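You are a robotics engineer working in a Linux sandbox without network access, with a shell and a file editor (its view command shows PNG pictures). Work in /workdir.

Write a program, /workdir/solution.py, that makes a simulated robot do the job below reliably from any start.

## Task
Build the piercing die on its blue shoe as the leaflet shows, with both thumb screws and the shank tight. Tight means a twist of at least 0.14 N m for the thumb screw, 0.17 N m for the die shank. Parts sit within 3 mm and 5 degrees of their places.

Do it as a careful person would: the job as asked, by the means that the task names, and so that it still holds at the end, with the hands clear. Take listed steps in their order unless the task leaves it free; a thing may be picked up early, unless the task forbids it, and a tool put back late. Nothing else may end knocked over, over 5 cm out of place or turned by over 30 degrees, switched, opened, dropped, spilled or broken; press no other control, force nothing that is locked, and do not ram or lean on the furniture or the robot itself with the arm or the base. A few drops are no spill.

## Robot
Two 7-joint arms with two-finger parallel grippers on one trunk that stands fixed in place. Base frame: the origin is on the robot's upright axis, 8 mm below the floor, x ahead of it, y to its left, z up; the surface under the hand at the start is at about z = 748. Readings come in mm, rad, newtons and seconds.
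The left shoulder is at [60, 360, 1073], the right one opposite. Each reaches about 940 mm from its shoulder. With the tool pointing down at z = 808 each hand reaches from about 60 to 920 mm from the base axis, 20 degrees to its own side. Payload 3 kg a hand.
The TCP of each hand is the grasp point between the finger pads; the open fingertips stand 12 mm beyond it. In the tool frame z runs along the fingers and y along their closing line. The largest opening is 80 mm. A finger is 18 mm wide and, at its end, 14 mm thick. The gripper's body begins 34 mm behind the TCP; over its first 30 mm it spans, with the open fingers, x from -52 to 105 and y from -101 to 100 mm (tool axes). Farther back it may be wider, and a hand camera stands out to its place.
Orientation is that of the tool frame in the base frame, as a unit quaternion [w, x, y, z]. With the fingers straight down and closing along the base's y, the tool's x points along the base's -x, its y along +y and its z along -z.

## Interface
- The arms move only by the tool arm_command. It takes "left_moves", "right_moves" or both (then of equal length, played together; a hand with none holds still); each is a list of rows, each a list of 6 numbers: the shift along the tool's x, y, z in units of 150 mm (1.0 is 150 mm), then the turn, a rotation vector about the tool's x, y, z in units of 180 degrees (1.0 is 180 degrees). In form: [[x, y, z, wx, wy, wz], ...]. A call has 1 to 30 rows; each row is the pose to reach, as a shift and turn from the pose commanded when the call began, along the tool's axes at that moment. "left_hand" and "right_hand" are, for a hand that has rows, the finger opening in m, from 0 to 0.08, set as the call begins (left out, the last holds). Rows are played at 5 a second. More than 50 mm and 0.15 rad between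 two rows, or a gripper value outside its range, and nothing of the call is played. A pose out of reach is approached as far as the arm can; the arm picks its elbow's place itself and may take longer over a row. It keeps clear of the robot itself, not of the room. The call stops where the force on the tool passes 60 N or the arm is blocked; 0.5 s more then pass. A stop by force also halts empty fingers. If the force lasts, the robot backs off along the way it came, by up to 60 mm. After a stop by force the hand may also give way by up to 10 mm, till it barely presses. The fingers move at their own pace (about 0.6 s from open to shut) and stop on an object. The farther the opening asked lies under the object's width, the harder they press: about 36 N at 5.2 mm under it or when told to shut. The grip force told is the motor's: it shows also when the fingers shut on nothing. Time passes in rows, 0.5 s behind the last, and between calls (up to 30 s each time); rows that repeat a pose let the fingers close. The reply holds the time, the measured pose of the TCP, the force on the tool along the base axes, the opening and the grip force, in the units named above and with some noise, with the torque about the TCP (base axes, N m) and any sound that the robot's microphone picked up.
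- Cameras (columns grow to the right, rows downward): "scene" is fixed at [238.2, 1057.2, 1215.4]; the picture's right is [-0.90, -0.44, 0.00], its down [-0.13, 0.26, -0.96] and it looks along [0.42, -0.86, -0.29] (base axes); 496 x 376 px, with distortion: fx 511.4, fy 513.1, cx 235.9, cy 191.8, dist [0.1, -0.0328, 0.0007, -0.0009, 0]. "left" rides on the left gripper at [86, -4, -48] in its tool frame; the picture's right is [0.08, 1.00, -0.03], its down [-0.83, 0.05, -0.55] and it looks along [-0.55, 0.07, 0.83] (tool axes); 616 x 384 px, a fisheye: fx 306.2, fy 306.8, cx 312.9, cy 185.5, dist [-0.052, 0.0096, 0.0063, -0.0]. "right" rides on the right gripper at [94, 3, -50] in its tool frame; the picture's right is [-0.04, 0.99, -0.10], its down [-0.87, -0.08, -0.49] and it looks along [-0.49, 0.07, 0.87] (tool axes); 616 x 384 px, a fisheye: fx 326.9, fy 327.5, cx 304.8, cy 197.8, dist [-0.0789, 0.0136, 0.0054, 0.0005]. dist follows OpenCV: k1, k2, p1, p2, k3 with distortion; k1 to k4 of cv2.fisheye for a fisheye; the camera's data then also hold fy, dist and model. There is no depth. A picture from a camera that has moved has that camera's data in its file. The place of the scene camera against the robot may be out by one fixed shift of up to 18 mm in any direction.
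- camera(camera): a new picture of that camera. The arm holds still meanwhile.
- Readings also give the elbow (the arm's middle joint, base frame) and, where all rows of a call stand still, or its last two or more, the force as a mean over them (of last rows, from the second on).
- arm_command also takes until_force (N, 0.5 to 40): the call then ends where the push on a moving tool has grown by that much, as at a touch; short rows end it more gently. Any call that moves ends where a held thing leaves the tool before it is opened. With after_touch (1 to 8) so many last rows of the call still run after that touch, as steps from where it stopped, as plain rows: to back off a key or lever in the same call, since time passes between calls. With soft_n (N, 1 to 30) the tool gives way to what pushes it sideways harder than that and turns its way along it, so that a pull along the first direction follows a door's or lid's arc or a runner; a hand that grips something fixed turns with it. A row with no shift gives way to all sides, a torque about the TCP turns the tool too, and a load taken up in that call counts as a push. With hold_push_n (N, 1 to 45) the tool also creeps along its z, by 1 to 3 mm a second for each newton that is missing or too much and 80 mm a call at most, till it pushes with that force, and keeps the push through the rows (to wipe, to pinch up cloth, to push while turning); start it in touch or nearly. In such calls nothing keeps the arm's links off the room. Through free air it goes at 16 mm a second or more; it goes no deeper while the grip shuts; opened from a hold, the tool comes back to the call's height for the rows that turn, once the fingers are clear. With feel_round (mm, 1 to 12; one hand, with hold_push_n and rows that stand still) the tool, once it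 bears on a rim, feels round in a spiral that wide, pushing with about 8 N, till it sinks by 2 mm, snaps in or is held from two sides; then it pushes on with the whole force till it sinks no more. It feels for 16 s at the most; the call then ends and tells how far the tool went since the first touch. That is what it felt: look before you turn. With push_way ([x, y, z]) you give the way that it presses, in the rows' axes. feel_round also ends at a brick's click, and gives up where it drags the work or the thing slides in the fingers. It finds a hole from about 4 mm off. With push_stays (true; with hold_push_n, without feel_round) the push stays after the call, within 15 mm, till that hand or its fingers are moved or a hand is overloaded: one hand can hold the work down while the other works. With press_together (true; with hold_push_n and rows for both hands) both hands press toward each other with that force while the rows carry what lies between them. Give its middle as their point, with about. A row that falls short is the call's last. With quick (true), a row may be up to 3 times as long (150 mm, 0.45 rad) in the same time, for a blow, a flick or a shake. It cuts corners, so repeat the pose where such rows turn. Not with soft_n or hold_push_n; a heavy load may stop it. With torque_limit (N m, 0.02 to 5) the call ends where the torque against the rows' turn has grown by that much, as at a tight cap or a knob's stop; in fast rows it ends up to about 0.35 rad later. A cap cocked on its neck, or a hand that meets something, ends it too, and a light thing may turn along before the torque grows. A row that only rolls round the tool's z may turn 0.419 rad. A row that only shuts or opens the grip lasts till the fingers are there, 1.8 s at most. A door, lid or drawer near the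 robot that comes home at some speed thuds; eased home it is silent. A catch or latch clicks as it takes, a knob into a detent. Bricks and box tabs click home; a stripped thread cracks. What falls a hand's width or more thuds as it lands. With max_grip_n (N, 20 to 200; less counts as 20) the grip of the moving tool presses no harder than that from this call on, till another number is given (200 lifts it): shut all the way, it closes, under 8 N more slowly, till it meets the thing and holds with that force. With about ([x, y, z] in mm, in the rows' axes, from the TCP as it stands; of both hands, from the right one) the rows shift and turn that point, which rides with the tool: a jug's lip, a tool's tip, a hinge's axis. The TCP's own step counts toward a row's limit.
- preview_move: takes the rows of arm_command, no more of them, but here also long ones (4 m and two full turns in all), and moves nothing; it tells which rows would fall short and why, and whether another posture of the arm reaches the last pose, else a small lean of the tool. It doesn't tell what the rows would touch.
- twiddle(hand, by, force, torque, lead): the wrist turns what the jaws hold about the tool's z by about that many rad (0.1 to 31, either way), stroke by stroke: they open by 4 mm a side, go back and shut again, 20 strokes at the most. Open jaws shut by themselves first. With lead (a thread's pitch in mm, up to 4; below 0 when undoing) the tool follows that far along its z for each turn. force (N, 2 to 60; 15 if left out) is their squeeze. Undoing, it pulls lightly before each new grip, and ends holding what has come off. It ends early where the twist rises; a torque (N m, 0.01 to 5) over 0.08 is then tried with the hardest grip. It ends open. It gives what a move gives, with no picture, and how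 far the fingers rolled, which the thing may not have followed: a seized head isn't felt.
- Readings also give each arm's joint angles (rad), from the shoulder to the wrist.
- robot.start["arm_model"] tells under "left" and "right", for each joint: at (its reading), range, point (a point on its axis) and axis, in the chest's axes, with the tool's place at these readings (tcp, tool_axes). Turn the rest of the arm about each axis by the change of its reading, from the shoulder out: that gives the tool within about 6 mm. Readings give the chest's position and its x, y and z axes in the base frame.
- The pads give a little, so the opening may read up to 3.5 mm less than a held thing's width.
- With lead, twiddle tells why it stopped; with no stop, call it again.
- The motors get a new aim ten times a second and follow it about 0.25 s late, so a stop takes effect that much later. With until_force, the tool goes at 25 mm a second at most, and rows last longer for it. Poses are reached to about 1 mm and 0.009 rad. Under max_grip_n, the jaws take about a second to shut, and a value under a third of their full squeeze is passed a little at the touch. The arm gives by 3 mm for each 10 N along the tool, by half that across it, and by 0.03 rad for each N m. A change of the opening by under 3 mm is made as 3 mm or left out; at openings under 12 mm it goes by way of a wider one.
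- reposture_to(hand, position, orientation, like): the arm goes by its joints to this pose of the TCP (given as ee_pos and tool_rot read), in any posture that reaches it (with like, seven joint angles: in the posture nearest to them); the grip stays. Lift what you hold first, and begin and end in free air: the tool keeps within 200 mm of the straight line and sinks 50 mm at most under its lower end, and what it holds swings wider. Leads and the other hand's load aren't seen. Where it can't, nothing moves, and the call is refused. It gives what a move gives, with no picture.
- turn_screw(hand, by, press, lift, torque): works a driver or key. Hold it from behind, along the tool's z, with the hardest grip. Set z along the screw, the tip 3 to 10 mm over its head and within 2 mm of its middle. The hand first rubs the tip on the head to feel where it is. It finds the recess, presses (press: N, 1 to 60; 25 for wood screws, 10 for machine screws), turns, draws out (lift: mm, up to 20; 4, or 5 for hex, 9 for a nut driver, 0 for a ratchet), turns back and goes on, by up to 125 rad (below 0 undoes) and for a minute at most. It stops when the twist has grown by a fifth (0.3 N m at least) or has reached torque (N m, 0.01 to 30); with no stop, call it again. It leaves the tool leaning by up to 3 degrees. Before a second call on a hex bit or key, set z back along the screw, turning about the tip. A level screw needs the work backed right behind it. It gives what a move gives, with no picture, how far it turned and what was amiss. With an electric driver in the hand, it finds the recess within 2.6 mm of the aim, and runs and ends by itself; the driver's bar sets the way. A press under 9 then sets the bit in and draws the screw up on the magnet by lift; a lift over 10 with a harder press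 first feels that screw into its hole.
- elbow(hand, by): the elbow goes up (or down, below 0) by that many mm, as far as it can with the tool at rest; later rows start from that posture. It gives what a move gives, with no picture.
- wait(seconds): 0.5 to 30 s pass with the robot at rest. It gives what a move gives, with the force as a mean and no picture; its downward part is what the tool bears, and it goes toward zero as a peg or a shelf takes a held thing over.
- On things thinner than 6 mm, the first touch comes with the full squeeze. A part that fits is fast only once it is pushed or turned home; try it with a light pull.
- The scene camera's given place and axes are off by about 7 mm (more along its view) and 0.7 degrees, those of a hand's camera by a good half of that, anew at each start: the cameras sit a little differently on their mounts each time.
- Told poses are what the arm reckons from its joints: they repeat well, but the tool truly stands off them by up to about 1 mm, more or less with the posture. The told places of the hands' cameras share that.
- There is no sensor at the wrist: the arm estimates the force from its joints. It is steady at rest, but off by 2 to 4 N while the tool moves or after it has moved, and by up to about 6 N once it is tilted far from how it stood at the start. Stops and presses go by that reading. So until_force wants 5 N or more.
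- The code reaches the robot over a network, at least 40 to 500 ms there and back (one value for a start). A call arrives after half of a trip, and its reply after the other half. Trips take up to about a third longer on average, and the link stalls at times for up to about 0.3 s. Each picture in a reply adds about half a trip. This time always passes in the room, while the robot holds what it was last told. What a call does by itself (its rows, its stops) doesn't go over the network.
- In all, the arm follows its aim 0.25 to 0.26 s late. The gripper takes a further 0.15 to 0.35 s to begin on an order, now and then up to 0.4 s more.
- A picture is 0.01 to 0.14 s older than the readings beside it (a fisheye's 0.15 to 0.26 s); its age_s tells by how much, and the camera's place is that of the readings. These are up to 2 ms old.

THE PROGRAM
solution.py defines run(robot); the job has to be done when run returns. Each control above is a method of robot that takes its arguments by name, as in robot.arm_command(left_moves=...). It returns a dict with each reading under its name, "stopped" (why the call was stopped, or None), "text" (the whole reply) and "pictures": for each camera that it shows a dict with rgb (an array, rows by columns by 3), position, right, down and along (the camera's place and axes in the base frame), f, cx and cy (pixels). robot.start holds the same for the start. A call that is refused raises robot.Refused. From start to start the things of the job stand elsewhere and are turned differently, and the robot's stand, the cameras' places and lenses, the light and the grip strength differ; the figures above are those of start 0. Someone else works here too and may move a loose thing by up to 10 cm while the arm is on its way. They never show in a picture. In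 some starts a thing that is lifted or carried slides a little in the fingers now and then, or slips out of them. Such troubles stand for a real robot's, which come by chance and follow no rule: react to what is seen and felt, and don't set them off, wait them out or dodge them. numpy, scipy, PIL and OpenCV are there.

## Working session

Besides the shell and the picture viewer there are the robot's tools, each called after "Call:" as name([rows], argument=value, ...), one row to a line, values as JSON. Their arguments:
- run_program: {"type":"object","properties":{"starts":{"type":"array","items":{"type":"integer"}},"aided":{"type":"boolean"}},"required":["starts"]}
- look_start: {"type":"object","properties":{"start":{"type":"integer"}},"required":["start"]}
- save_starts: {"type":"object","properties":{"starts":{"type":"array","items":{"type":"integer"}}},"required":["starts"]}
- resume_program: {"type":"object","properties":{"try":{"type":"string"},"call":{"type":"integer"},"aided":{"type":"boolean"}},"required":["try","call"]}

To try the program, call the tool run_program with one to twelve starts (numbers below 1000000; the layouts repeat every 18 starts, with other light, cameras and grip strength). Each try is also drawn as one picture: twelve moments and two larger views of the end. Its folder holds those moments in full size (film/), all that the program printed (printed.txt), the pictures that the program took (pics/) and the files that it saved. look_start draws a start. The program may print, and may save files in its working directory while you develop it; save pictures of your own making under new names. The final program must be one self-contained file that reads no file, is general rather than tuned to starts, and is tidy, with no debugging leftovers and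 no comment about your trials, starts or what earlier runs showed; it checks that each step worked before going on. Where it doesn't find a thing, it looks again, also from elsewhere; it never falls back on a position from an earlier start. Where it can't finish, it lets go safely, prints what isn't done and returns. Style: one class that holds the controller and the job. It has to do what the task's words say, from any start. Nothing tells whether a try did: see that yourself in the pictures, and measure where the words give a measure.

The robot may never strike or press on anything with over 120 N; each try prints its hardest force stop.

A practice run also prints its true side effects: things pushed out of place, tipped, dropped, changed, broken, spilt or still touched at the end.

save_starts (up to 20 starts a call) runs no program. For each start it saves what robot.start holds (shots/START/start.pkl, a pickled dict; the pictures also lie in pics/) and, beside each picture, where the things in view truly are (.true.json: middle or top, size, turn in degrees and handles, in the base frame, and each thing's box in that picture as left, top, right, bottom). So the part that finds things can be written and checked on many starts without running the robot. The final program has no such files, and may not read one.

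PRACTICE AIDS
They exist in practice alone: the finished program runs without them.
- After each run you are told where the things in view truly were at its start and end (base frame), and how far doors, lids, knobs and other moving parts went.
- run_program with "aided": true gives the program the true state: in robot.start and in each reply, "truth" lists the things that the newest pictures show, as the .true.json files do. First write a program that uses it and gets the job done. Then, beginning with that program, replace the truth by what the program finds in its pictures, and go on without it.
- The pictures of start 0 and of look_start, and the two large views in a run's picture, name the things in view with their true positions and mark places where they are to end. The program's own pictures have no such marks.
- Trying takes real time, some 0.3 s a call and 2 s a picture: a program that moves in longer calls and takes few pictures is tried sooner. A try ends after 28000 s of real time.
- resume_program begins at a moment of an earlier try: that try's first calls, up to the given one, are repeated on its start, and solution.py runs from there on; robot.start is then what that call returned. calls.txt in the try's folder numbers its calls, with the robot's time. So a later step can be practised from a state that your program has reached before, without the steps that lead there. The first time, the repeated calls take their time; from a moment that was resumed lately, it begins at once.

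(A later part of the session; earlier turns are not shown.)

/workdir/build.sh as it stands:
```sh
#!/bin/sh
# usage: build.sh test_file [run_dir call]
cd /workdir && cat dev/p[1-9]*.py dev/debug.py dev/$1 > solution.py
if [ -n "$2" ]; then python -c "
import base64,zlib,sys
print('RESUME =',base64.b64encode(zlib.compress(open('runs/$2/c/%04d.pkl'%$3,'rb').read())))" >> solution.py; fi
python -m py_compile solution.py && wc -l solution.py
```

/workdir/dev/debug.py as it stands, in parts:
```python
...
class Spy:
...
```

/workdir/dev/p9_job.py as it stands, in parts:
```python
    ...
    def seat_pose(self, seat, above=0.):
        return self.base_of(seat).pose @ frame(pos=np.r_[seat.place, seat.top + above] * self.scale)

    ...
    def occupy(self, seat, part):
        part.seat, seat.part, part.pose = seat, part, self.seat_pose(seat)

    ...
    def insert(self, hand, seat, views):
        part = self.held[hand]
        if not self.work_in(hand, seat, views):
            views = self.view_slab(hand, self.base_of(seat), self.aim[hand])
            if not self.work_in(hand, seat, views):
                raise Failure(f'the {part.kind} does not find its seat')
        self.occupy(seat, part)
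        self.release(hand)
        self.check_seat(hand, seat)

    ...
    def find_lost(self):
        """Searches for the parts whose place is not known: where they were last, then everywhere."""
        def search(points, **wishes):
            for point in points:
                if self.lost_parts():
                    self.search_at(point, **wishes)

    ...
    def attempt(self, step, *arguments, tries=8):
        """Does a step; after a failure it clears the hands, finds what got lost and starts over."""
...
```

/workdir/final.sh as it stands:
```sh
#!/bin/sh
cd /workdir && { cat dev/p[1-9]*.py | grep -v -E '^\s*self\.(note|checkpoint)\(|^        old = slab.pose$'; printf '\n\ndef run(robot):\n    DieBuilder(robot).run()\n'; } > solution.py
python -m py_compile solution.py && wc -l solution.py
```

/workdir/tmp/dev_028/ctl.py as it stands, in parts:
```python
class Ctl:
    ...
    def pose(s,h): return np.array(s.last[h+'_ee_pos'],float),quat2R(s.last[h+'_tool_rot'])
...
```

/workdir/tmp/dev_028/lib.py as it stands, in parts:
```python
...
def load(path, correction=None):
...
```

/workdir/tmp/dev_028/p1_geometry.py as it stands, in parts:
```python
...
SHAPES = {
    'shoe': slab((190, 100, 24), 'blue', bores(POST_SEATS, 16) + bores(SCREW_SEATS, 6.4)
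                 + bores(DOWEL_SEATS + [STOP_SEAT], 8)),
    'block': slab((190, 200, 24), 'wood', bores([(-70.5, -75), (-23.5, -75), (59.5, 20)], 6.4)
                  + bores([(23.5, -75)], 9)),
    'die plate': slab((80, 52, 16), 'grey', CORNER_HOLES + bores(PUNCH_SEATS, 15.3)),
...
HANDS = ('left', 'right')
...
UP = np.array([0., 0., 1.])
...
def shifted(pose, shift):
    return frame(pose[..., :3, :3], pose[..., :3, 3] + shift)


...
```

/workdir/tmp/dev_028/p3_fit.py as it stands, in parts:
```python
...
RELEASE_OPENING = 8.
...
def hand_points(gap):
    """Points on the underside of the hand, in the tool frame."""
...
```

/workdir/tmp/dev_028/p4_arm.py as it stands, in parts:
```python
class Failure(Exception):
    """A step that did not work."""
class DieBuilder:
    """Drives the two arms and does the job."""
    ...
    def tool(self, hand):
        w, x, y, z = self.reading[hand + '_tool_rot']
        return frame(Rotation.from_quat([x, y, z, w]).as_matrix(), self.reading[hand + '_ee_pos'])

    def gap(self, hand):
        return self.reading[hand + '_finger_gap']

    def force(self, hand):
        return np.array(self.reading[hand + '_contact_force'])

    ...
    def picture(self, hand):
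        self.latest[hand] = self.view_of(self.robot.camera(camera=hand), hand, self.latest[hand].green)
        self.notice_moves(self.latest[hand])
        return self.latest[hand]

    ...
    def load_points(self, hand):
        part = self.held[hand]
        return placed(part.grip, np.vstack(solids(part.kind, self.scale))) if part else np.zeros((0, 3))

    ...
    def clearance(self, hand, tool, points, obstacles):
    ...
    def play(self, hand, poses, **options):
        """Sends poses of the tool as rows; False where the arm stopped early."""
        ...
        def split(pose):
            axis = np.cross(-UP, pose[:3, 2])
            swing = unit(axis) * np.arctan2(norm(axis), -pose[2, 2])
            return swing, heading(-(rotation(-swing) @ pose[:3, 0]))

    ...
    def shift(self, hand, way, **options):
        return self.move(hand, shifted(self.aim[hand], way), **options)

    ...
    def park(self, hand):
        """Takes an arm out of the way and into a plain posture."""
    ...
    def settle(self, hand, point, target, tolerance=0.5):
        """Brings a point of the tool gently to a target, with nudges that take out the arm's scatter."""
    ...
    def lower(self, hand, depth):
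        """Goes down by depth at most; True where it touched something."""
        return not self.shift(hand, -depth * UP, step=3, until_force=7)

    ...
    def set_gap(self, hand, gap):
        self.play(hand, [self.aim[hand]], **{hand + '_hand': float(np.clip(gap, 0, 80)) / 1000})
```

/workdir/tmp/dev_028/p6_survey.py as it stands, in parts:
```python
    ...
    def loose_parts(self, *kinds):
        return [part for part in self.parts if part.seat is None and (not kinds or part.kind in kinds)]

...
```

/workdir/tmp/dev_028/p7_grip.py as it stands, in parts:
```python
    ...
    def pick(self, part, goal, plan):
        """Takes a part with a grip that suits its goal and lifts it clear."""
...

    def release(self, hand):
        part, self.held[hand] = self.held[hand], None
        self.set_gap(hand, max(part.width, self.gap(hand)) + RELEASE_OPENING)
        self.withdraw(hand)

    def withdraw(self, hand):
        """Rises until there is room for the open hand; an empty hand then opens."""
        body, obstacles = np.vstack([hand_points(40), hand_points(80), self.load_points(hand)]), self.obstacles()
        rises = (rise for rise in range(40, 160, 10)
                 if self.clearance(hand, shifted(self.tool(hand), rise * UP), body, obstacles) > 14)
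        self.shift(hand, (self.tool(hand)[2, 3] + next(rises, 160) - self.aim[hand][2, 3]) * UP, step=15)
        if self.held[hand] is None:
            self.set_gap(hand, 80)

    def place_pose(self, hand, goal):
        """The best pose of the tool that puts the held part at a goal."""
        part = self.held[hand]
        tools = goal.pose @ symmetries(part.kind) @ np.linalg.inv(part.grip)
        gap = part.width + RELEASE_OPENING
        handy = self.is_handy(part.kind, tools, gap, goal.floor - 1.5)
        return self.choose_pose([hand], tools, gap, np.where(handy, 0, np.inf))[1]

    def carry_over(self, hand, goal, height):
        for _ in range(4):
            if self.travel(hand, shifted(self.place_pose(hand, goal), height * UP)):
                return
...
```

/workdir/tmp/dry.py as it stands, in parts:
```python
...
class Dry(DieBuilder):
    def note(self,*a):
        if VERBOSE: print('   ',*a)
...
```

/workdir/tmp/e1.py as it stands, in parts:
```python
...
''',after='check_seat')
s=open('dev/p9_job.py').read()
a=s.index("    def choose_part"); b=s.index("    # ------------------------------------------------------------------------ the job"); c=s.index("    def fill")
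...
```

```bash
cd /workdir; cat > tmp/t29.py <<'E'
import glob,re
for lg in sorted(glob.glob('runs/*/log.txt')):
    d=lg.rsplit('/',1)[0]
    try: T={int(l.split()[0]):l for l in open(d+'/trace.txt') if l.split() and l.split()[0].isdigit()}
    except Exception: continue
    plan=None
    for l in open(lg):
        if '] plan ' in l: plan=re.sub(r'\s+',' ',l.split('] plan ')[1])
        m=re.match(r'\[(\d+) .*set down (punch plate|top plate|die plate|stripper)',l)
        if m:
            n=int(m[1]); out=[]
            for k in range(n,n+4):
                f=re.search(r'F\[.*?, .*?, (.*?)\].*gap (\S+) (\S+)',T.get(k,''))
                if f: out.append(f[1]+('('+f[3]+')' if k==n else ''))
            print(d[5:],' '.join(out),plan[:75])
E
python tmp/t29.py | tail -70
```

```text
018_start188 -8.4(61.3) -1.7 -1.3 -1.0 punch plate left 0.601 [ 0. 0. -0.5] [ 0. 0. -1.] [ 0. 0. -1.] 
019_start188 -6.4(61.1) -1.4 -0.4 -0.2 punch plate left 0.561 [ 0. 0. -0.5] [ 0. 0. -1.] [ 0. 0. -1.] 
019_start191 -3.6(44.1) 0.1 -1.2 -1.1 die plate left 1.969 [-0.19 0. 0.46] [-0.38 0.04 -0.92] [-0.27 0.27 -0.92] 
020_start182 -3.1(46.9) -0.7 -0.6 0.1 die plate right 0.487 [ 0. 0. -2.] [ 0. 0. -1.] [ 0. 0. -1.] 
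020_start186 -3.1(47.3) 0.5 -0.3 0.0 die plate left 0.510 [ 0. 0. -2.] [ 0. 0. -1.] [ 0. 0. -1.] 
020_start186 -2.2(47.1) 0.9 -0.1 0.1 punch plate right 6.661 [16.07 0. 12.17] [ 0.09 0.49 -0.87] [-0. -0.5 -0.87
020_start187 -3.3(38.2) -0.8 -0.7 -0.8 stripper left 0.747 [0. 0. 3.] [ 0. 0. -1.] [ 0. 0. -1.] 
020_start193 -1.7(41.9) -0.7 -1.8 -1.4 stripper right 0.739 [0. 0. 3.] [ 0. 0. -1.] [ 0. 0. -1.] 
020_start195 -4.4(35.2) -1.5 -1.7 -1.8 punch plate right 4.327 [-14.32 0. 15.2 ] [ 0.41 0.29 -0.87] [ 0. 0.5 -0.87
020_start196 -1.4(54.7) 0.9 1.3 1.4 stripper right 0.778 [-0. 0. 3.5] [ 0. 0. -1.] [ 0. 0. -1.] 
021_start183 -2.0(65.9) 0.9 -0.9 -0.9 die plate right 0.490 [-0. -0. -1.] [ 0. 0. -1.] [ 0. 0. -1.] 
021_start187 -1.9(37.9) 0.0 0.8 0.7 stripper left 0.795 [0. 0. 3.5] [ 0. 0. -1.] [ 0. 0. -1.] 
021_start192 -4.0(35.7) -1.5 -2.7 -2.8 die plate right 0.515 [ 0. 0. -2.5] [ 0. 0. -1.] [ 0. 0. -1.] 
021_start193 -2.8(41.9) 0.0 -2.1 -2.0 stripper right 0.732 [0. 0. 3.] [ 0. 0. -1.] [ 0. 0. -1.] 
022_start200 -3.7(63.0) -1.0 -2.9 -2.9 die plate right 0.487 [ 0. -0. -2.] [ 0. 0. -1.] [ 0. 0. -1.] 
022_start200 -3.2(62.9) -1.0 -1.8 -1.9 stripper right 1.719 [-20.35 0. 1.36] [-0.12 -0.06 -0.99] [ 0.03 -0.13 -0.9
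022_start200 -2.0(62.7) -0.2 -1.6 -1.9 stripper left 2.484 [20.35 -0. 1.36] [ 0.05 -0.12 -0.99] [ 0.03 -0.13 -0.99
022_start200 -5.2(62.9) -2.6 -2.2 -2.2 stripper right 1.794 [-20.35 0. 1.36] [-0.13 -0. -0.99] [ 0.03 -0.13 -0.99]
022_start203 2.1(63.4) 0.8 -0.2 -0.2 top plate right 0.668 [0. 0. 1.5] [ 0. 0. -1.] [ 0. 0. -1.] 
022_start206 -6.5(42.0) -0.3 -0.7 -0.6 punch plate right 0.574 [-0. 0. -0.5] [ 0. 0. -1.] [ 0. 0. -1.] 
022_start206 -2.9(42.0) 1.3 0.5 0.5 punch plate right 0.594 [-0. 0. 0.] [ 0. 0. -1.] [ 0. 0. -1.] 
022_start206 -5.1(41.6) 1.0 0.1 0.2 punch plate right 0.622 [0. 0. 0.] [ 0. 0. -1.] [ 0. 0. -1.] 
022_start209 -1.2(61.6) 1.3 -0.2 -0.2 die plate left 1.947 [-0.19 0. 0.46] [-0.38 0.04 -0.92] [ 0. 0.38 -0.92] 
024_start216 -2.2(43.0) 0.8 0.4 0.3 top plate right 6.218 [-13.82 0. 16.06] [ 0.34 0.37 -0.87] [ 0.35 0.35 -0.8
024_start219 -1.4(63.2) 1.3 0.4 0.2 die plate right 0.759 [ 0.13 0. -0.99] [-0.08 -0.11 -0.99] [-0.09 -0.09 -0.
024_start220 -4.8(57.7) 0.1 -1.2 -1.0 punch plate right 0.558 [-0. 0. 0.] [ 0. 0. -1.] [ 0. 0. -1.] 
024_start221 -4.7(56.1) -0.2 1.1 1.0 top plate right 0.667 [0. 0. 1.5] [ 0. 0. -1.] [ 0. 0. -1.] 
024_start222 -2.4(66.3) 0.7 -1.3 -1.0 die plate left 0.495 [ 0. -0. -2.5] [ 0. 0. -1.] [ 0. 0. -1.] 
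024_start222 -3.4(66.6) 0.8 -1.5 -1.0 punch plate right 3.647 [16.07 -0. 12.17] [ 0.09 0.49 -0.87] [-0. -0.5 -0.8
024_start223 -4.4(64.2) -2.4 -1.3 -1.3 stripper left 0.746 [0. 0. 3.] [ 0. 0. -1.] [ 0. 0. -1.] 
025_start234 -1.8(32.9) 0.5 -1.2 -1.1 top plate right 6.009 [-13.82 0. 16.06] [ 0.34 0.37 -0.87] [ 0.35 0.35 -0.8
025_start237 -0.6(50.9) 2.2 -0.5 -0.2 die plate right 0.474 [ 0. 0. -1.5] [ 0. 0. -1.] [ 0. 0. -1.] 
025_start239 -1.9(54.6) 1.2 -0.7 -0.8 top plate right 0.665 [0. 0. 1.5] [ 0. 0. -1.] [ 0. 0. -1.] 
025_start242 -5.5(35.1) 0.6 0.2 1.0 punch plate right 0.573 [ 0. 0. -0.5] [ 0. 0. -1.] [ 0. 0. -1.] 
025_start245 -1.3(58.0) 1.6 1.4 1.5 die plate left 1.766 [-0.19 0. 0.46] [-0.38 0.04 -0.92] [ 0. 0.38 -0.92] 
025_start246 0.0(35.6) 3.1 1.7 1.2 die plate right 1.339 [-0.19 0. 0.46] [-0.38 0.03 -0.92] [-0.27 -0.27 -0.92
025_start247 -3.2(53.7) -0.8 -1.3 -1.2 stripper right 0.778 [-0. 0. 3.5] [ 0. 0. -1.] [ 0. 0. -1.] 
026_start249 -3.6(64.3) 0.8 -0.3 -0.2 punch plate right 4.736 [-14.32 0. 15.2 ] [ 0.41 0.29 -0.87] [ 0.35 0.35 -0
026_start250 -1.9(51.1) 0.1 0.4 0.5 stripper left 0.723 [0. 0. 3.] [ 0. 0. -1.] [ 0. 0. -1.] 
026_start250 -3.3(50.8) 0.4 0.4 0.4 punch plate right 3.006 [1.53 0. 3.7 ] [-0.09 0.37 -0.92] [ 0. 0.38 -0.92] 
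026_start254 -1.8(47.9) 0.1 -0.5 -0.5 die plate right 0.484 [ 0. 0. -2.] [ 0. 0. -1.] [ 0. 0. -1.] 
026_start256 -6.4(49.9) -1.3 -0.7 -0.7 punch plate right 0.563 [0. 0. 0.] [ 0. 0. -1.] [ 0. 0. -1.] 
026_start257 -6.0(58.2) -0.8 0.0 -0.2 top plate right 0.670 [0. 0. 1.5] [ 0. 0. -1.] [ 0. 0. -1.] 
026_start264 -4.7(47.2) -1.1 -0.8 -0.7 die plate right 1.459 [-0.25 -0. 0.43] [-0.5 0.05 -0.87] [-0.35 -0.35 -0.87
026_start265 0.3(36.1) -0.2 0.4 0.5 stripper right 0.735 [0. 0. 3.] [ 0. 0. -1.] [ 0. 0. -1.] 
026_start270 -3.3(45.4) -0.5 -0.9 -0.9 top plate right 6.096 [-13.82 0. 16.06] [ 0.34 0.37 -0.87] [ 0.35 0.35 -0.8
029_start1016 -8.3(65.8) -3.0 -7.5 -8.3 punch plate left 0.560 [ 0. 0. -0.5] [ 0. 0. -1.] [ 0. 0. -1.] 
029_start1016 -8.0(66.0) -1.7 -7.8 -7.3 punch plate left 0.574 [ 0. 0. -0.5] [ 0. 0. -1.] [ 0. 0. -1.] 
029_start288 -3.0(60.8) 2.1 -0.5 -0.5 top plate right 6.108 [-13.82 0. 16.06] [ 0.34 0.37 -0.87] [ 0.35 0.35 -0.8
029_start292 -5.0(39.9) 0.6 -0.3 -0.1 punch plate right 0.562 [ 0. -0. 0.] [ 0. 0. -1.] [ 0. 0. -1.] 
029_start293 -5.7(33.9) 0.8 -1.1 -1.1 top plate right 0.667 [0. 0. 1.5] [ 0. 0. -1.] [ 0. 0. -1.] 
029_start295 -1.7(29.8) 0.1 -2.5 -2.4 stripper left 0.745 [0. 0. 3.] [ 0. 0. -1.] [ 0. 0. -1.] 
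029_start299 -3.4(34.8) -0.7 -1.6 -0.5 die plate left 1.773 [-0.38 0. 0.92] [-0.38 0.04 -0.92] [ 0. 0.38 -0.92] 
```

```bash
cd /workdir; python tmp/pv.py 029_start1016 99 113; cat tmp/pv.py; grep -n "notice_moves" -A28 dev/p6_survey.py | head -60
```

```text
import sys; sys.path.insert(0,'/workdir/dev')
import pickle, cv2, glob, numpy as np
from sheet import sheet
# pv.py RUN n1 n2 ... : the pictures at or just after those calls
ims=[]
for a in sys.argv[1:]:
    if '_' in a: d=a; fs=sorted(glob.glob(f'/workdir/runs/{d}/v/*.pkl')); continue
    f=next((f for f in fs if int(f[-8:-4])>=int(a)), fs[-1])
    v=pickle.load(open(f,'rb'))[0]; im=cv2.imdecode(v['rgb'],1); im=(255*(im/255.)**0.75).astype('uint8')
    cv2.putText(im,d[-3:]+':'+f[-8:-4],(5,20),0,0.6,(255,0,0),2); ims.append(im)
c=3 if len(ims)>4 else 2
while len(ims)%c: ims.append(0*ims[0])
cv2.imwrite('/workdir/tmp/pv.png',np.vstack([np.hstack(ims[i:i+c]) for i in range(0,len(ims),c)])[...,::-1])
209:    def notice_moves(self, view):
210-        """Marks the loose slabs in whose place a picture shows the bare bench."""
211-        for part in self.loose_parts():
212-            if part.pose is not None and not SHAPES[part.kind].round and part is not self.held[view.hand]:
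213-                pixels = project(view, placed(part.pose, stencil(part.kind, 0, self.scale)[0][2]))[None]
214-                part.missed |= (sample(view.free, pixels) * sample(view.colours['bench'], pixels)).mean() > 0.5
215-
216-    def search_bench(self, views, sure):
217-        """Finds the lost parts in pictures of the whole bench, with a close look where in doubt."""
218-        whole = Record(area=WORK_AREA, floor=self.level, ground=[], thing=None)
219-        visited = [np.zeros(3)]
220-        for candidate in self.find_parts(views, [whole], self.parts, 3, sure):
221-            wanted = any(part.kind == candidate.kind for part in self.lost_parts()) and self.is_vacant(candidate)
222-            if wanted and len(visited) < 9 and norm(np.array(visited) - candidate.pose[:3, 3]).min() > 50:
223-                visited.append(placed(candidate.pose, -SHAPES[candidate.kind].length / 2 * UP))
224-                self.note('visit', candidate.kind, candidate.merit, visited[-1])
225-                self.search_at(visited[-1])
226-
227-    def likely_poses(self, slab, views):
228-        """Where pictures show a slab on the bench, near where it was and turned much the same."""
229-        plan = plan_view(views, *around(slab.pose[:3, 3], 230), self.level)
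230-        yaws = heading(slab.pose[:3, 0]) + np.radians(np.arange(-44, 45, 2))
231-        return [resting_pose(slab.kind, 0, self.scale, x, y, self.level, yaw)
232-                for _, x, y, yaw in matches(plan, stencil(slab.kind, 0, self.scale)[:2], yaws, 2)] + [slab.pose]
233-
234-    def calibrate(self, hand):
235-        """Looks at the shoe from several sides to learn the camera's mount, the scale and the level."""
236-        views, sightings, guess = [], [], (self.shoe.pose, self.scale)
237-        points = SHAPES['shoe'].holes * (1.15, 1.15, 0)
```

View /workdir/tmp/pv.png

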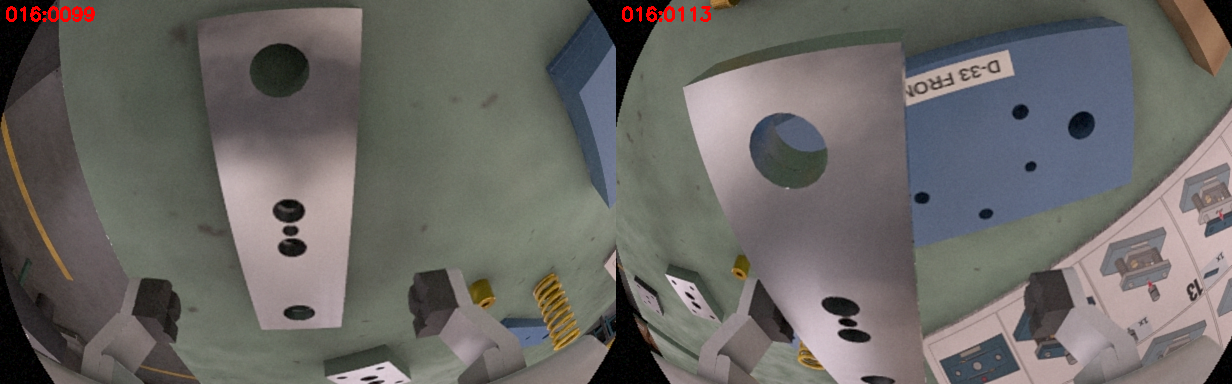

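```bash
cd /workdir; cat > dev/t_cling.py <<'E'
def run(robot):
    b = DieBuilder(Spy(robot))
    try:
        b.attempt(b.survey, tries=3)
        b.find_lost()
        part = b.loose_parts('punch plate')[0]
        plan = b.plan(part, part, part); hand = plan.hand
        b.pick(part, part, plan)
        b.held[hand] = None
        up = b.aim[hand]
        def fz():
            b.play(hand, [b.aim[hand]] * 3); return b.force(hand)[2]
        def open_and_see(tag):
            hold = fz(); g = b.gap(hand), b.reading[hand + '_gripper_force']
            b.lower(hand, 40)
            low = b.tool(hand)[2, 3]
            b.set_gap(hand, part.width + 8)
            b.shift(hand, 6 * UP)
            f = fz()
            b.note('TRY', tag, g, 'hold', hold, 'low', low, 'after', f, 'CLING' if f < hold + 3 else '')
            return f < hold + 3
        n = 0
        for i in range(24):
            if open_and_see(i):
                n += 1
                b.picture(hand)
                for k in range(12):
                    b.reading = b.robot.wait(seconds=3)
                    b.note('  waiting', k, b.force(hand), b.reading[hand + '_moment'])
                    if b.force(hand)[2] > -4: break
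            b.shift(hand, -6 * UP)
            b.settle(hand, np.zeros(3), np.r_[b.tool(hand)[:2, 3], part.pose[2, 3] + (0.3, 1, -0.5)[i % 3]])
            b.set_gap(hand, 0)
            b.note('  closed', b.reading['stopped'])
            b.shift(hand, 12 * UP, step=8)
        b.lower(hand, 40); b.set_gap(hand, 60); b.withdraw(hand)
    except Exception:
        b.note(traceback.format_exc())
LAST = 99
E
./build.sh t_cling.py
```

```text
2292 solution.py
```

Call:
run_program(starts=[1016,188,220], aided=true)

```text
start 1016: the program ran to its end; ended at 504 s after 324 calls; force stops 0; side effects: none; picture: runs/030_start1016/film.png
truly, at the start (base frame, mm): dowel pin middle [765.0, 271.0, 765.0], turned -94.0 degrees; guide post middle [800.0, 407.0, 804.0], turned 4.0 degrees; dowel pin middle [749.0, 411.0, 765.0], turned -104.0 degrees; guide post middle [806.0, 352.0, 804.0], turned 159.0 degrees; die plate middle [699.0, -208.0, 749.0], turned 123.0 degrees; die button middle [548.0, 77.0, 749.0], turned 46.0 degrees; die button middle [743.0, -89.0, 749.0], turned -144.0 degrees; stripper plate middle [602.0, -356.0, 746.0], turned 95.0 degrees; lift spring middle [825.0, -101.0, 773.0], turned 85.0 degrees; lift spring middle [559.0, 282.0, 773.0], turned 78.0 degrees; punch plate middle [623.0, -27.0, 748.0], turned 97.0 degrees; headed punch middle [754.0, 365.0, 768.0], turned -161.0 degrees; headed punch middle [759.0, 318.0, 768.0], turned 151.0 degrees; top plate middle [875.0, -194.0, 747.0], turned 160.0 degrees; stop pin middle [596.0, 130.0, 760.0], turned 3.0 degrees; thumb screw middle [672.0, 115.0, 752.0], turned 30.0 degrees
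truly, at the end (base frame, mm): guide post middle [806.0, 352.0, 804.0], turned 159.0 degrees; die plate middle [699.0, -208.0, 749.0], turned 123.0 degrees; die button middle [548.0, 77.0, 749.0], turned 46.0 degrees; die button middle [743.0, -89.0, 749.0], turned -144.0 degrees; stripper plate middle [602.0, -356.0, 746.0], turned 95.0 degrees; lift spring middle [825.0, -101.0, 773.0], turned 85.0 degrees; lift spring middle [559.0, 282.0, 773.0], turned 78.0 degrees; punch plate middle [625.0, -32.0, 748.0], turned 97.0 degrees; top plate middle [875.0, -194.0, 747.0], turned 160.0 degrees; stop pin middle [596.0, 130.0, 760.0], turned 3.0 degrees; thumb screw middle [672.0, 115.0, 752.0], turned 30.0 degrees; thumb screw middle [604.0, 228.0, 752.0], turned -87.0 degrees; die shank middle [620.0, 404.0, 753.0], turned -159.0 degrees; die shoe middle [811.0, 104.0, 753.0], turned -122.0 degrees; drilled pin board middle [786.0, 345.0, 753.0], turned -84.0 degrees; leaflet middle [1054.0, 121.0, 882.0], turned -95.0 degrees

start 188: the program ran to its end; ended at 448 s after 322 calls; force stops 0; side effects: none; picture: runs/030_start188/film.png
truly, at the start (base frame, mm): dowel pin middle [765.0, 271.0, 765.0], turned -94.0 degrees; guide post middle [800.0, 407.0, 804.0], turned 4.0 degrees; dowel pin middle [749.0, 411.0, 765.0], turned -104.0 degrees; guide post middle [806.0, 352.0, 804.0], turned 159.0 degrees; die plate middle [699.0, -208.0, 749.0], turned 123.0 degrees; die button middle [548.0, 77.0, 749.0], turned 46.0 degrees; die button middle [743.0, -89.0, 749.0], turned -144.0 degrees; stripper plate middle [602.0, -356.0, 746.0], turned 95.0 degrees; lift spring middle [825.0, -101.0, 773.0], turned 85.0 degrees; lift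 spring middle [559.0, 282.0, 773.0], turned 78.0 degrees; punch plate middle [623.0, -27.0, 748.0], turned 97.0 degrees; headed punch middle [754.0, 365.0, 768.0], turned -161.0 degrees; headed punch middle [759.0, 318.0, 768.0], turned 151.0 degrees; top plate middle [875.0, -194.0, 747.0], turned 160.0 degrees; stop pin middle [596.0, 130.0, 760.0], turned 3.0 degrees; thumb screw middle [672.0, 115.0, 752.0], turned 30.0 degrees
truly, at the end (base frame, mm): dowel pin middle [765.0, 271.0, 765.0], turned -94.0 degrees; guide post middle [800.0, 407.0, 804.0], turned 4.0 degrees; dowel pin middle [749.0, 411.0, 765.0], turned -104.0 degrees; guide post middle [806.0, 352.0, 804.0], turned 159.0 degrees; die plate middle [699.0, -208.0, 749.0], turned 123.0 degrees; die button middle [548.0, 77.0, 749.0], turned 46.0 degrees; die button middle [743.0, -89.0, 749.0], turned -144.0 degrees; stripper plate middle [602.0, -356.0, 746.0], turned 95.0 degrees; lift spring middle [825.0, -101.0, 773.0], turned 85.0 degrees; lift spring middle [559.0, 282.0, 773.0], turned 78.0 degrees; punch plate middle [624.0, -32.0, 748.0], turned 96.0 degrees; headed punch middle [754.0, 365.0, 768.0], turned -161.0 degrees; headed punch middle [759.0, 318.0, 768.0], turned 151.0 degrees; top plate middle [875.0, -194.0, 747.0], turned 160.0 degrees; stop pin middle [596.0, 130.0, 760.0], turned 3.0 degrees; thumb screw middle [672.0, 115.0, 752.0], turned 30.0 degrees

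start 220: the program ran to its end; ended at 452 s after 317 calls; force stops 0; side effects: none; picture: runs/030_start220/film.png
truly, at the start (base frame, mm): dowel pin middle [780.0, 324.0, 770.0], turned -110.0 degrees; guide post middle [811.0, 376.0, 807.0], turned -100.0 degrees; dowel pin middle [798.0, 283.0, 770.0], turned 33.0 degrees; guide post middle [831.0, 327.0, 807.0], turned 104.0 degrees; die plate middle [874.0, -353.0, 754.0], turned 55.0 degrees; die button middle [656.0, -120.0, 754.0], turned 134.0 degrees; die button middle [679.0, 274.0, 754.0], turned 0.0 degrees; stripper plate middle [669.0, -425.0, 752.0], turned -112.0 degrees; lift spring middle [757.0, 123.0, 777.0], turned -87.0 degrees; lift spring middle [717.0, -316.0, 777.0], turned -6.0 degrees; punch plate middle [727.0, -159.0, 753.0], turned 98.0 degrees; headed punch middle [763.0, 366.0, 772.0], turned 1.0 degrees; headed punch middle [815.0, 241.0, 772.0], turned -160.0 degrees; top plate middle [862.0, -180.0, 752.0], turned -95.0 degrees; stop pin middle [819.0, -136.0, 765.0], turned 148.0 degrees; thumb screw middle [708.0, 23.0, 757.0], turned 10.0 degrees
truly, at the end (base frame, mm): dowel pin middle [780.0, 324.0, 770.0], turned -110.0 degrees; guide post middle [811.0, 376.0, 807.0], turned -100.0 degrees; dowel pin middle [798.0, 283.0, 770.0], turned 33.0 degrees; guide post middle [831.0, 327.0, 807.0], turned 104.0 degrees; die button middle [656.0, -120.0, 754.0], turned 134.0 degrees; die button middle [679.0, 274.0, 754.0], turned 0.0 degrees; stripper plate middle [669.0, -425.0, 752.0], turned -112.0 degrees; lift spring middle [757.0, 123.0, 777.0], turned -87.0 degrees; lift spring middle [717.0, -316.0, 777.0], turned -6.0 degrees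; punch plate middle [727.0, -158.0, 753.0], turned 98.0 degrees; headed punch middle [763.0, 366.0, 772.0], turned 1.0 degrees; headed punch middle [815.0, 241.0, 772.0], turned -160.0 degrees; top plate middle [862.0, -180.0, 752.0], turned -95.0 degrees; stop pin middle [819.0, -136.0, 765.0], turned 148.0 degrees; thumb screw middle [708.0, 23.0, 757.0], turned 10.0 degrees; thumb screw middle [674.0, 223.0, 757.0], turned 107.0 degrees
```

```bash
cd /workdir; for s in 1016 188 220; do echo == $s; grep -E "TRY|waiting|closed [^N]|Error" runs/030_start$s/log.txt | sed 's/ r[0-9]*\]/]/' | cut -c1-110 | awk -v s=$s 's==1016 || /CLING|closed|waiting/ || NR%6==0' ; done
```

```text
== 1016
[109 t205] TRY 0 (44.0, 65.1) hold -8.100 low 754.100 after -2.900 
[121 t221] TRY 1 (44.0, 66.4) hold -8.000 low 755.900 after -0.500 
[129 t232] TRY 2 (44.0, 66.1) hold -8.500 low 756.200 after -0.800 
[138 t245] TRY 3 (44.0, 66.5) hold -7.400 low 755.100 after -3.000 
[147 t257] TRY 4 (44.0, 66.2) hold -7.800 low 755.700 after -1.600 
[155 t268] TRY 5 (44.0, 66.1) hold -8.600 low 755.900 after -1.200 
[165 t282] TRY 6 (44.0, 65.7) hold -8.700 low 754.900 after -2.900 
[174 t294] TRY 7 (44.0, 66.2) hold -8.600 low 756.300 after -2.200 
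[182 t306] TRY 8 (44.0, 65.7) hold -7.300 low 756.400 after -2.500 
[191 t319] TRY 9 (44.0, 66.0) hold -8.300 low 754.800 after -0.700 
[202 t334] TRY 10 (44.0, 66.1) hold -8.400 low 756.000 after -2.200 
[210 t345] TRY 11 (44.0, 66.2) hold -9.100 low 756.000 after -2.000 
[219 t357] TRY 12 (44.0, 66.7) hold -8.900 low 754.700 after -1.400 
[228 t370] TRY 13 (44.0, 66.0) hold -8.300 low 755.600 after -0.900 
[237 t382] TRY 14 (44.0, 65.6) hold -7.600 low 756.400 after -2.000 
[246 t394] TRY 15 (44.0, 65.8) hold -8.900 low 754.400 after -1.500 
[255 t407] TRY 16 (44.0, 65.8) hold -8.300 low 755.800 after -2.100 
[263 t417] TRY 17 (44.0, 66.4) hold -8.400 low 756.400 after -2.200 
[272 t430] TRY 18 (44.0, 65.8) hold -6.800 low 754.900 after -1.900 
[281 t443] TRY 19 (44.0, 66.0) hold -8.500 low 755.700 after -1.900 
[290 t456] TRY 20 (44.0, 66.5) hold -8.300 low 756.600 after -2.000 
[299 t468] TRY 21 (44.0, 65.9) hold -8.200 low 754.900 after -2.300 
[307 t479] TRY 22 (44.0, 66.3) hold -8.200 low 755.100 after -2.400 
[316 t492] TRY 23 (44.0, 66.1) hold -7.800 low 756.400 after -1.400 
== 188
[151 t238] TRY 5 (44.0, 60.9) hold -6.900 low 755.200 after -1.300 
[206 t306] TRY 11 (44.0, 61.2) hold -7.300 low 755.300 after -0.900 
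[260 t372] TRY 17 (44.0, 60.4) hold -7.400 low 755.700 after -0.700 
[314 t438] TRY 23 (43.8, 60.6) hold -8.000 low 755.400 after -1.300 
== 220
[151 t237] TRY 5 (42.1, 58.4) hold -6.300 low 760.300 after -0.900 
[204 t305] TRY 11 (42.1, 58.7) hold -6.700 low 760.600 after -0.400 
[257 t374] TRY 17 (42.1, 57.8) hold -4.600 low 760.300 after -0.400 
[309 t441] TRY 23 (42.1, 58.3) hold -6.700 low 760.600 after -0.600 
```

```bash
cd /workdir; sed -n 100,112p runs/029_start1016/calls.txt | cut -c1-120; cat > solution.py <<'E'
def run(robot):
    s = robot.start
    print(s['left_ee_pos'], s['left_contact_force'], s['left_finger_gap'])
    for k in range(6):
        r = robot.wait(seconds=2); print(r['time'], r['left_contact_force'], r['left_moment'])
    robot.camera(camera='left')
E
```

```text
100 190.7 s arm_command
101 192.6 s arm_command
102 194.2 s arm_command
103 196.5 s arm_command
104 198.5 s arm_command
105 198.8 s preview_move
106 202.3 s arm_command
107 205.3 s arm_command
108 206.8 s arm_command
109 208.3 s arm_command
110 210.2 s arm_command
111 210.6 s preview_move
112 214.5 s arm_command
```

Call:
resume_program(try="029_start1016", call=109, aided=true)

```text
start 1016: the program ran to its end; ended at 225 s after 7 calls; force stops 1, the hardest at 60 N; side effects: none; picture: runs/031_start1016/film.png
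truly, at the start (base frame, mm): dowel pin middle [765.0, 271.0, 765.0], turned -94.0 degrees; guide post middle [800.0, 407.0, 804.0], turned 4.0 degrees; dowel pin middle [749.0, 411.0, 765.0], turned -104.0 degrees; guide post middle [806.0, 352.0, 804.0], turned 159.0 degrees; die plate middle [699.0, -208.0, 749.0], turned 123.0 degrees; die button middle [548.0, 77.0, 749.0], turned 46.0 degrees; die button middle [743.0, -89.0, 749.0], turned -144.0 degrees; stripper plate middle [602.0, -356.0, 746.0], turned 95.0 degrees; lift spring middle [825.0, -101.0, 773.0], turned 85.0 degrees; lift spring middle [559.0, 282.0, 773.0], turned 78.0 degrees; punch plate middle [623.0, -27.0, 748.0], turned 97.0 degrees; headed punch middle [754.0, 365.0, 768.0], turned -161.0 degrees; headed punch middle [759.0, 318.0, 768.0], turned 151.0 degrees; top plate middle [875.0, -194.0, 747.0], turned 160.0 degrees; stop pin middle [596.0, 130.0, 760.0], turned 3.0 degrees; thumb screw middle [672.0, 115.0, 752.0], turned 30.0 degrees
truly, at the end (base frame, mm): dowel pin middle [765.0, 271.0, 765.0], turned -94.0 degrees; guide post middle [800.0, 407.0, 804.0], turned 4.0 degrees; dowel pin middle [749.0, 411.0, 765.0], turned -104.0 degrees; guide post middle [806.0, 352.0, 804.0], turned 159.0 degrees; die plate middle [699.0, -208.0, 749.0], turned 123.0 degrees; die button middle [548.0, 77.0, 749.0], turned 46.0 degrees; die button middle [743.0, -89.0, 749.0], turned -144.0 degrees; stripper plate middle [602.0, -356.0, 746.0], turned 95.0 degrees; lift spring middle [825.0, -101.0, 773.0], turned 85.0 degrees; lift spring middle [559.0, 282.0, 773.0], turned 78.0 degrees; punch plate middle [590.0, -178.0, 748.0], turned 91.0 degrees; headed punch middle [754.0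, 365.0, 768.0], turned -161.0 degrees; headed punch middle [759.0, 318.0, 768.0], turned 151.0 degrees; top plate middle [875.0, -194.0, 747.0], turned 160.0 degrees; stop pin middle [596.0, 130.0, 760.0], turned 3.0 degrees; thumb screw middle [604.0, 228.0, 752.0], turned -87.0 degrees
[589.6, -177.3, 793.0] [0.8, -0.1, -7.5] 51.7
211.1 [1.4, -0.1, -7.3] [-0.1, -0.06, 0.02]
213.8 [1.6, -0.2, -7.4] [-0.09, -0.04, 0.03]
216.5 [1.2, 0.4, -1.0] [-0.17, -0.04, -0.03]
219.2 [1.6, 0.9, -0.3] [-0.23, 0.01, -0.03]
222.0 [1.5, 1.1, -0.5] [-0.24, 0.0, -0.03]
224.7 [1.5, 1.0, -0.4] [-0.24, 0.01, -0.04]
```

```bash
cd /workdir; cat > tmp/cl_head.py <<'E'
import numpy as np
def mk(robot):
    def go(rows, **kw):
        r = robot.arm_command(left_moves=[[x/150, y/150, z/150, a/np.pi, b/np.pi, c/np.pi] for x, y, z, a, b, c in rows], **kw)
        return r
    def probe(tag):
        r = go([(0, 0, -6, 0, 0, 0)] * 3); print(tag, r['time'], r['left_ee_pos'], r['left_contact_force'], r['left_moment'], r['left_finger_gap'])
        go([(0, 0, 6, 0, 0, 0)])
        return r['left_contact_force'][2] < -4.5
    return go, probe
Z = (0,) * 6
E
cat tmp/cl_head.py > solution.py; cat >> solution.py <<'E'
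def run(robot):
    go, probe = mk(robot)
    if not probe('first'): return
    go([Z], left_hand=0); go([Z], left_hand=0.052)
    if not probe('reclosed'): return
    r = go([(0, 0, 0, 0, b, 0) for b in (0.06, 0, -0.06, 0)]); print(r['stopped'])
    if not probe('rock y'): return
    r = go([(0, 0, 0, b, 0, 0) for b in (0.06, 0, -0.06, 0)]); print(r['stopped'])
    if not probe('rock x'): return
E
```

```text
(no output)
```

Call:
resume_program(try="029_start1016", call=245, aided=true)

```text
start 1016: the program ran to its end; ended at 426 s after 6 calls; force stops 0; side effects: pd shoe was pushed out of place; the hand isn't clear of pd holder; picture: runs/032_start1016/film.png
truly, at the start (base frame, mm): dowel pin middle [765.0, 271.0, 765.0], turned -94.0 degrees; guide post middle [800.0, 407.0, 804.0], turned 4.0 degrees; dowel pin middle [749.0, 411.0, 765.0], turned -104.0 degrees; guide post middle [806.0, 352.0, 804.0], turned 159.0 degrees; die plate middle [699.0, -208.0, 749.0], turned 123.0 degrees; die button middle [548.0, 77.0, 749.0], turned 46.0 degrees; die button middle [743.0, -89.0, 749.0], turned -144.0 degrees; stripper plate middle [602.0, -356.0, 746.0], turned 95.0 degrees; lift spring middle [825.0, -101.0, 773.0], turned 85.0 degrees; lift spring middle [559.0, 282.0, 773.0], turned 78.0 degrees; punch plate middle [623.0, -27.0, 748.0], turned 97.0 degrees; headed punch middle [754.0, 365.0, 768.0], turned -161.0 degrees; headed punch middle [759.0, 318.0, 768.0], turned 151.0 degrees; top plate middle [875.0, -194.0, 747.0], turned 160.0 degrees; stop pin middle [596.0, 130.0, 760.0], turned 3.0 degrees; thumb screw middle [672.0, 115.0, 752.0], turned 30.0 degrees
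truly, at the end (base frame, mm): guide post middle [800.0, 407.0, 804.0], turned 4.0 degrees; guide post middle [806.0, 352.0, 804.0], turned 159.0 degrees; die plate middle [699.0, -208.0, 749.0], turned 123.0 degrees; die button middle [548.0, 77.0, 749.0], turned 46.0 degrees; die button middle [743.0, -89.0, 749.0], turned -144.0 degrees; stripper plate middle [602.0, -356.0, 746.0], turned 95.0 degrees; lift spring middle [825.0, -101.0, 773.0], turned 85.0 degrees; lift spring middle [559.0, 282.0, 773.0], turned 78.0 degrees; punch plate middle [592.0, -181.0, 748.0], turned 90.0 degrees; headed punch middle [754.0, 365.0, 768.0], turned -161.0 degrees; headed punch middle [759.0, 318.0, 768.0], turned 151.0 degrees; top plate middle [875.0, -194.0, 747.0], turned 160.0 degrees; stop pin middle [596.0, 130.0, 760.0], turned 3.0 degrees; thumb screw middle [672.0, 115.0, 752.0], turned 30.0 degrees; die shank middle [620.0, 404.0, 753.0], turned -159.0 degrees; die shoe middle [742.0, 63.0, 753.0], turned -121.0 degrees
first 419.4 [590.5, -180.2, 759.2] [0.8, 1.5, -8.8] [-0.2, 0.04, 0.14] 51.7
reclosed 424.9 [590.3, -180.5, 761.5] [1.7, 1.0, -2.1] [-0.34, 0.1, 0.01] 51.9
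```

```bash
cd /workdir; python - <<'E'
p='dev/p7_grip.py'; s=open(p).read()
old=s[s.index("    def release(self, hand):"):s.index("    def place_pose(")]
new='''    def release(self, hand):
        """Lets a part go and rises. A slab can cling to a pad, so the fingers then feel for it."""
        part, self.held[hand] = self.held[hand], None
        self.set_gap(hand, max(part.width, self.gap(hand)) + RELEASE_OPENING)
        self.rise(hand)
        if not SHAPES[part.kind].round:
            self.set_gap(hand, 0)
            if self.gap(hand) > part.width - 6:
                self.held[hand] = part
                raise Failure(f'the {part.kind} clings to a finger')
        self.set_gap(hand, 80)

    def rise(self, hand):
        """Goes up until there is room for the open hand."""
        body, obstacles = np.vstack([hand_points(40), hand_points(80), self.load_points(hand)]), self.obstacles()
        rises = (rise for rise in range(40, 160, 10)
                 if self.clearance(hand, shifted(self.tool(hand), rise * UP), body, obstacles) > 14)
        self.shift(hand, (self.tool(hand)[2, 3] + next(rises, 160) - self.aim[hand][2, 3]) * UP, step=15)

    def withdraw(self, hand):
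        self.rise(hand)
        if self.held[hand] is None:
            self.set_gap(hand, 80)

'''
open(p,'w').write(s.replace(old,new))
p='dev/p9_job.py'; s=open(p).read()
print(s.count('occupy'))
s=s.replace('''        self.occupy(seat, part)
        self.release(hand)
''','''        part.pose = self.seat_pose(seat)
        self.release(hand)
        self.occupy(seat, part)
''')
open(p,'w').write(s)
E
grep -n occupy dev/p*.py; grep -n "_restore" dev/t_*.py | head -3
cat > dev/t_cling2.py <<'E'
def run(robot):
    import base64, zlib
    state = pickle.loads(zlib.decompress(base64.b64decode(BLOB)))
    b = DieBuilder.__new__(DieBuilder); vars(b).update(state)
    b.robot = Spy(robot); b.robot.start = START | robot.start | START; b.reading = robot.start; b.latest = {h: Record(green=GREEN) for h in HANDS}
    try:
        part = b.loose_parts('punch plate')[0]
        b.held['left'] = part; b.aim['left'] = b.tool('left'); part.pose = b.tool('left') @ part.grip; part.floor, part.ground = b.level, []
        try:
            b.release('left')
        except Failure as f:
            b.note('FAILED', f)
        for h in HANDS: b.picture(h)
        b.attempt(b.bring_shoe_near)
        for h in HANDS: b.park(h)
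    except Exception:
        b.note(traceback.format_exc())
E
./build.sh t_cling2.py; python - >> solution.py <<'E'
import pickle,zlib,base64
exec(open('/workdir/dev/lib.py').read())
d,state,_=pickle.load(open('runs/029_start1016/v/0099.pkl','rb'))
print('BLOB =',base64.b64encode(zlib.compress(pickle.dumps(state))))
print('GREEN = pickle.loads(',pickle.dumps(d['green']),')')
print("START = {'left_joint angles': [0.12, 0.161, 0.096, 1.929, -0.017, 1.054, 0.223], 'right_joint angles': [0.117, 0.023, 0.082, 2.117, -0.003, 1.004, 0.199]}")
E
python -m py_compile solution.py
```

```text
2
dev/p6_survey.py:174:            self.occupy(candidate.seat, part)
dev/p9_job.py:18:    def occupy(self, seat, part):
dev/p9_job.py:91:        self.occupy(seat, part)
2281 solution.py
```

Call:
resume_program(try="029_start1016", call=107, aided=true)

```text
start 1016: the program ran to its end; ended at 464 s after 151 calls; force stops 1, the hardest at 60 N; side effects: pd shoe was pushed out of place; picture: runs/033_start1016/film.png
truly, at the start (base frame, mm): dowel pin middle [765.0, 271.0, 765.0], turned -94.0 degrees; guide post middle [800.0, 407.0, 804.0], turned 4.0 degrees; dowel pin middle [749.0, 411.0, 765.0], turned -104.0 degrees; guide post middle [806.0, 352.0, 804.0], turned 159.0 degrees; die plate middle [699.0, -208.0, 749.0], turned 123.0 degrees; die button middle [548.0, 77.0, 749.0], turned 46.0 degrees; die button middle [743.0, -89.0, 749.0], turned -144.0 degrees; stripper plate middle [602.0, -356.0, 746.0], turned 95.0 degrees; lift spring middle [825.0, -101.0, 773.0], turned 85.0 degrees; lift spring middle [559.0, 282.0, 773.0], turned 78.0 degrees; punch plate middle [623.0, -27.0, 748.0], turned 97.0 degrees; headed punch middle [754.0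, 365.0, 768.0], turned -161.0 degrees; headed punch middle [759.0, 318.0, 768.0], turned 151.0 degrees; top plate middle [875.0, -194.0, 747.0], turned 160.0 degrees; stop pin middle [596.0, 130.0, 760.0], turned 3.0 degrees; thumb screw middle [672.0, 115.0, 752.0], turned 30.0 degrees
truly, at the end (base frame, mm): dowel pin middle [765.0, 271.0, 765.0], turned -94.0 degrees; guide post middle [800.0, 407.0, 804.0], turned 4.0 degrees; dowel pin middle [749.0, 411.0, 765.0], turned -104.0 degrees; guide post middle [806.0, 352.0, 804.0], turned 159.0 degrees; die plate middle [699.0, -208.0, 749.0], turned 123.0 degrees; die button middle [548.0, 77.0, 749.0], turned 46.0 degrees; die button middle [743.0, -89.0, 749.0], turned -144.0 degrees; stripper plate middle [602.0, -356.0, 746.0], turned 95.0 degrees; lift spring middle [825.0, -101.0, 773.0], turned 85.0 degrees; lift spring middle [559.0, 282.0, 773.0], turned 78.0 degrees; punch plate middle [589.0, -177.0, 748.0], turned 90.0 degrees; headed punch middle [754.0, 365.0, 768.0], turned -161.0 degrees; headed punch middle [759.0, 318.0, 768.0], turned 151.0 degrees; top plate middle [875.0, -194.0, 747.0], turned 160.0 degrees; stop pin middle [596.0, 130.0, 760.0], turned 3.0 degrees; thumb screw middle [672.0, 115.0, 752.0], turned 30.0 degrees
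```

```bash
cd /workdir; head -18 runs/033_start1016/trace.txt | cut -c1-200; W=120 ./lgr 033_start1016 0 200 | grep -v "bear\|slab shoe" | head -30
```

```text
1 arm_command {'left_moves': 1, 'left_hand': 0.05187752572671492} t206.8 [589.8, -177.6, 755.8] F[1.0, 2.2, -3.0] M[-0.27, 0.21, -0.13] gap 51.7 0.3 q7 -0.588 
2 arm_command {'left_moves': 4} t208.3 [589.4, -176.8, 792.8] F[0.8, -0.1, -7.5] M[-0.08, -0.12, 0.05] gap 51.7 0.2 q7 -0.585 
3 arm_command {'left_moves': 1, 'left_hand': 0.0} t210.9 [589.6, -177.1, 796.0] F[1.0, 2.3, -7.7] M[-0.36, -0.12, 0.13] gap 44.0 65.8 q7 -0.585 
4 camera {'camera': 'left'}  taken
5 camera {'camera': 'right'}  taken
6 arm_command {'left_moves': 4} t214.0 [590.0, -177.0, 835.2] F[1.7, 1.5, -7.8] M[-0.22, 0.06, 0.0] gap 44.0 65.8 q7 -0.59 
7 preview_move {'left_moves': 17}  every row is in reach
8 arm_command {'left_moves': 21} t219.8 [650.0, -28.2, 778.5] F[1.8, 1.2, -7.4] M[-0.24, 0.07, 0.09] gap 44.0 65.9 q7 0.663 
9 arm_command {'left_moves': 15, 'until_force': 7} t222.8 [650.2, -27.7, 755.9] F[1.2, 0.9, -6.2] M[-0.23, -0.05, 0.1] gap 44.0 65.6 q7 0.663 
10 arm_command {'left_moves': 1, 'left_hand': 0.052} t224.2 [650.2, -27.7, 756.0] F[2.3, 1.1, -1.3] M[-0.24, 0.1, 0.15] gap 51.9 0.0 q7 0.663 
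11 arm_command {'left_moves': 4} t225.7 [649.5, -27.8, 795.1] F[0.9, 2.1, -2.2] M[-0.49, 0.0, -0.08] gap 51.9 0.0 q7 0.66 
12 arm_command {'left_moves': 1, 'left_hand': 0.0} t227.4 [649.4, -27.7, 795.0] F[1.3, 0.2, -1.7] M[-0.22, 0.09, -0.07] gap 0.0 50.2 q7 0.66 
13 arm_command {'left_moves': 1, 'left_hand': 0.08} t228.9 [649.4, -27.7, 795.0] F[1.1, 0.2, -1.7] M[-0.23, 0.08, -0.06] gap 80.1 0.1 q7 0.66 
14 preview_move {'left_moves': 24}  every row is in reach
15 arm_command {'left_moves': 24} t234.8 [407.6, 570.7, 1021.2] F[0.9, 0.8, -1.7] M[-0.19, -0.12, -0.03] gap 80.1 0.1 q7 -0.389 
16 preview_move {'right_moves': 20}  every row is in reach
17 arm_command {'right_moves': 23} t240.4 [665.3, -3.6, 922.3] F[0.1, -1.7, -0.7] M[-0.2, 0.11, -0.25] gap 80.1 0.0 q7 -0.311 
18 camera {'camera': 'right'}  taken
[3 t211] FAILED the punch plate clings to a finger
[9 t223] set down punch plate [650. -28. 754.15] [0.2 0.3 2.25]
[13 t229] MISSED punch plate
[21 t244] found punch plate 0.96 [648.39 -28.12 754.15] 1.00 0 
[21 t244] site shoe [-100. -90. 0.] [709.63 13.64 764.13]
[29 t259] found punch plate 0.96 [650.27 -28.58 755.1 ] 1.00 0 
[29 t259] confirm punch plate 0.97 [0.94 0.98] [650.2 -28.59 755.37] [-0.07 -0.01 0.26]
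[29 t259] plan punch plate left 0.60 [ 0. 0. -0.5] [ 0. 0. -1.] [ 0. 0. -1.]
[32 t263] confirm punch plate 0.98 [0.93 0.98 0.98] [650.1 -28.54 755.64] [-0.1 0.05 0.27]
[36 t270] grip 44.00 43.87 [ 0.5 0. -0.64] [-0.2 0.8 -1.7]
[40 t280] set down punch plate [ 590. -177.09 754.15] [-0.2 0.09 1.69]
[50 t294] located shoe [1.25 0.11 1.26] 0.03
[50 t294] push rub (array([130.28, -37.38, -0. ]),)
[50 t294] rub left [817.55 102.56 786.77] [ 0.17 -0.03 -0.98] [-33.62 -29.92 0. ]
[59 t313] rubbed [14.5 10.5 29.2]
[67 t324] located shoe [-25.76 -19.61 0. ] -0.37
[67 t324] push rub (array([100.1 , -25.44, -0. ]),)
[67 t324] rub left [785.12 84.13 785.39] [ 0. 0. -1.] [-32.89 -30.71 0. ]
[76 t342] rubbed [12.7 9.5 30.1]
[84 t351] located shoe [-21.07 -18.98 -0.21] -0.25
[84 t351] push rub (array([ 72.83, -17.64, -0. ]),)
[84 t351] rub left [764.05 65.15 785.18] [ 0. 0. -1.] [-32.68 -30.94 0. ]
[93 t370] rubbed [15.4 9.4 30.1]
[101 t379] located shoe [-20.23 -12.18 0.12] -0.49
[101 t379] push rub (array([51.66, -6.84, -0. ]),)
[101 t379] rub left [743.81 52.97 785.29] [ 0. 0. -1.] [-29.52 -33.96 0. ]
[110 t398] rubbed [16.7 9.8 34. ]
[118 t407] located shoe [-19.32 -13.75 -0.04] -0.54
[118 t407] push rub (array([29.52, 1.98, -0. ]),)
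[118 t407] rub left [724.49 39.21 785.26] [ 0. 0. -1.] [-17.38 -29.9 0. ]
```

```bash
cd /workdir; ./final.sh; grep -n -i -E "note|checkpoint|truth|debug|trial|start [0-9]|open\(|pickle|traceback" solution.py; awk 'length>120' solution.py | wc -l; python -m pyflakes solution.py 2>&1 | head; cp solution.py tmp/final_034.py; rm -rf tmp/dev_034; cp -r dev tmp/dev_034
```

```text
2157 solution.py
0
python3.13: No module named pyflakes
```

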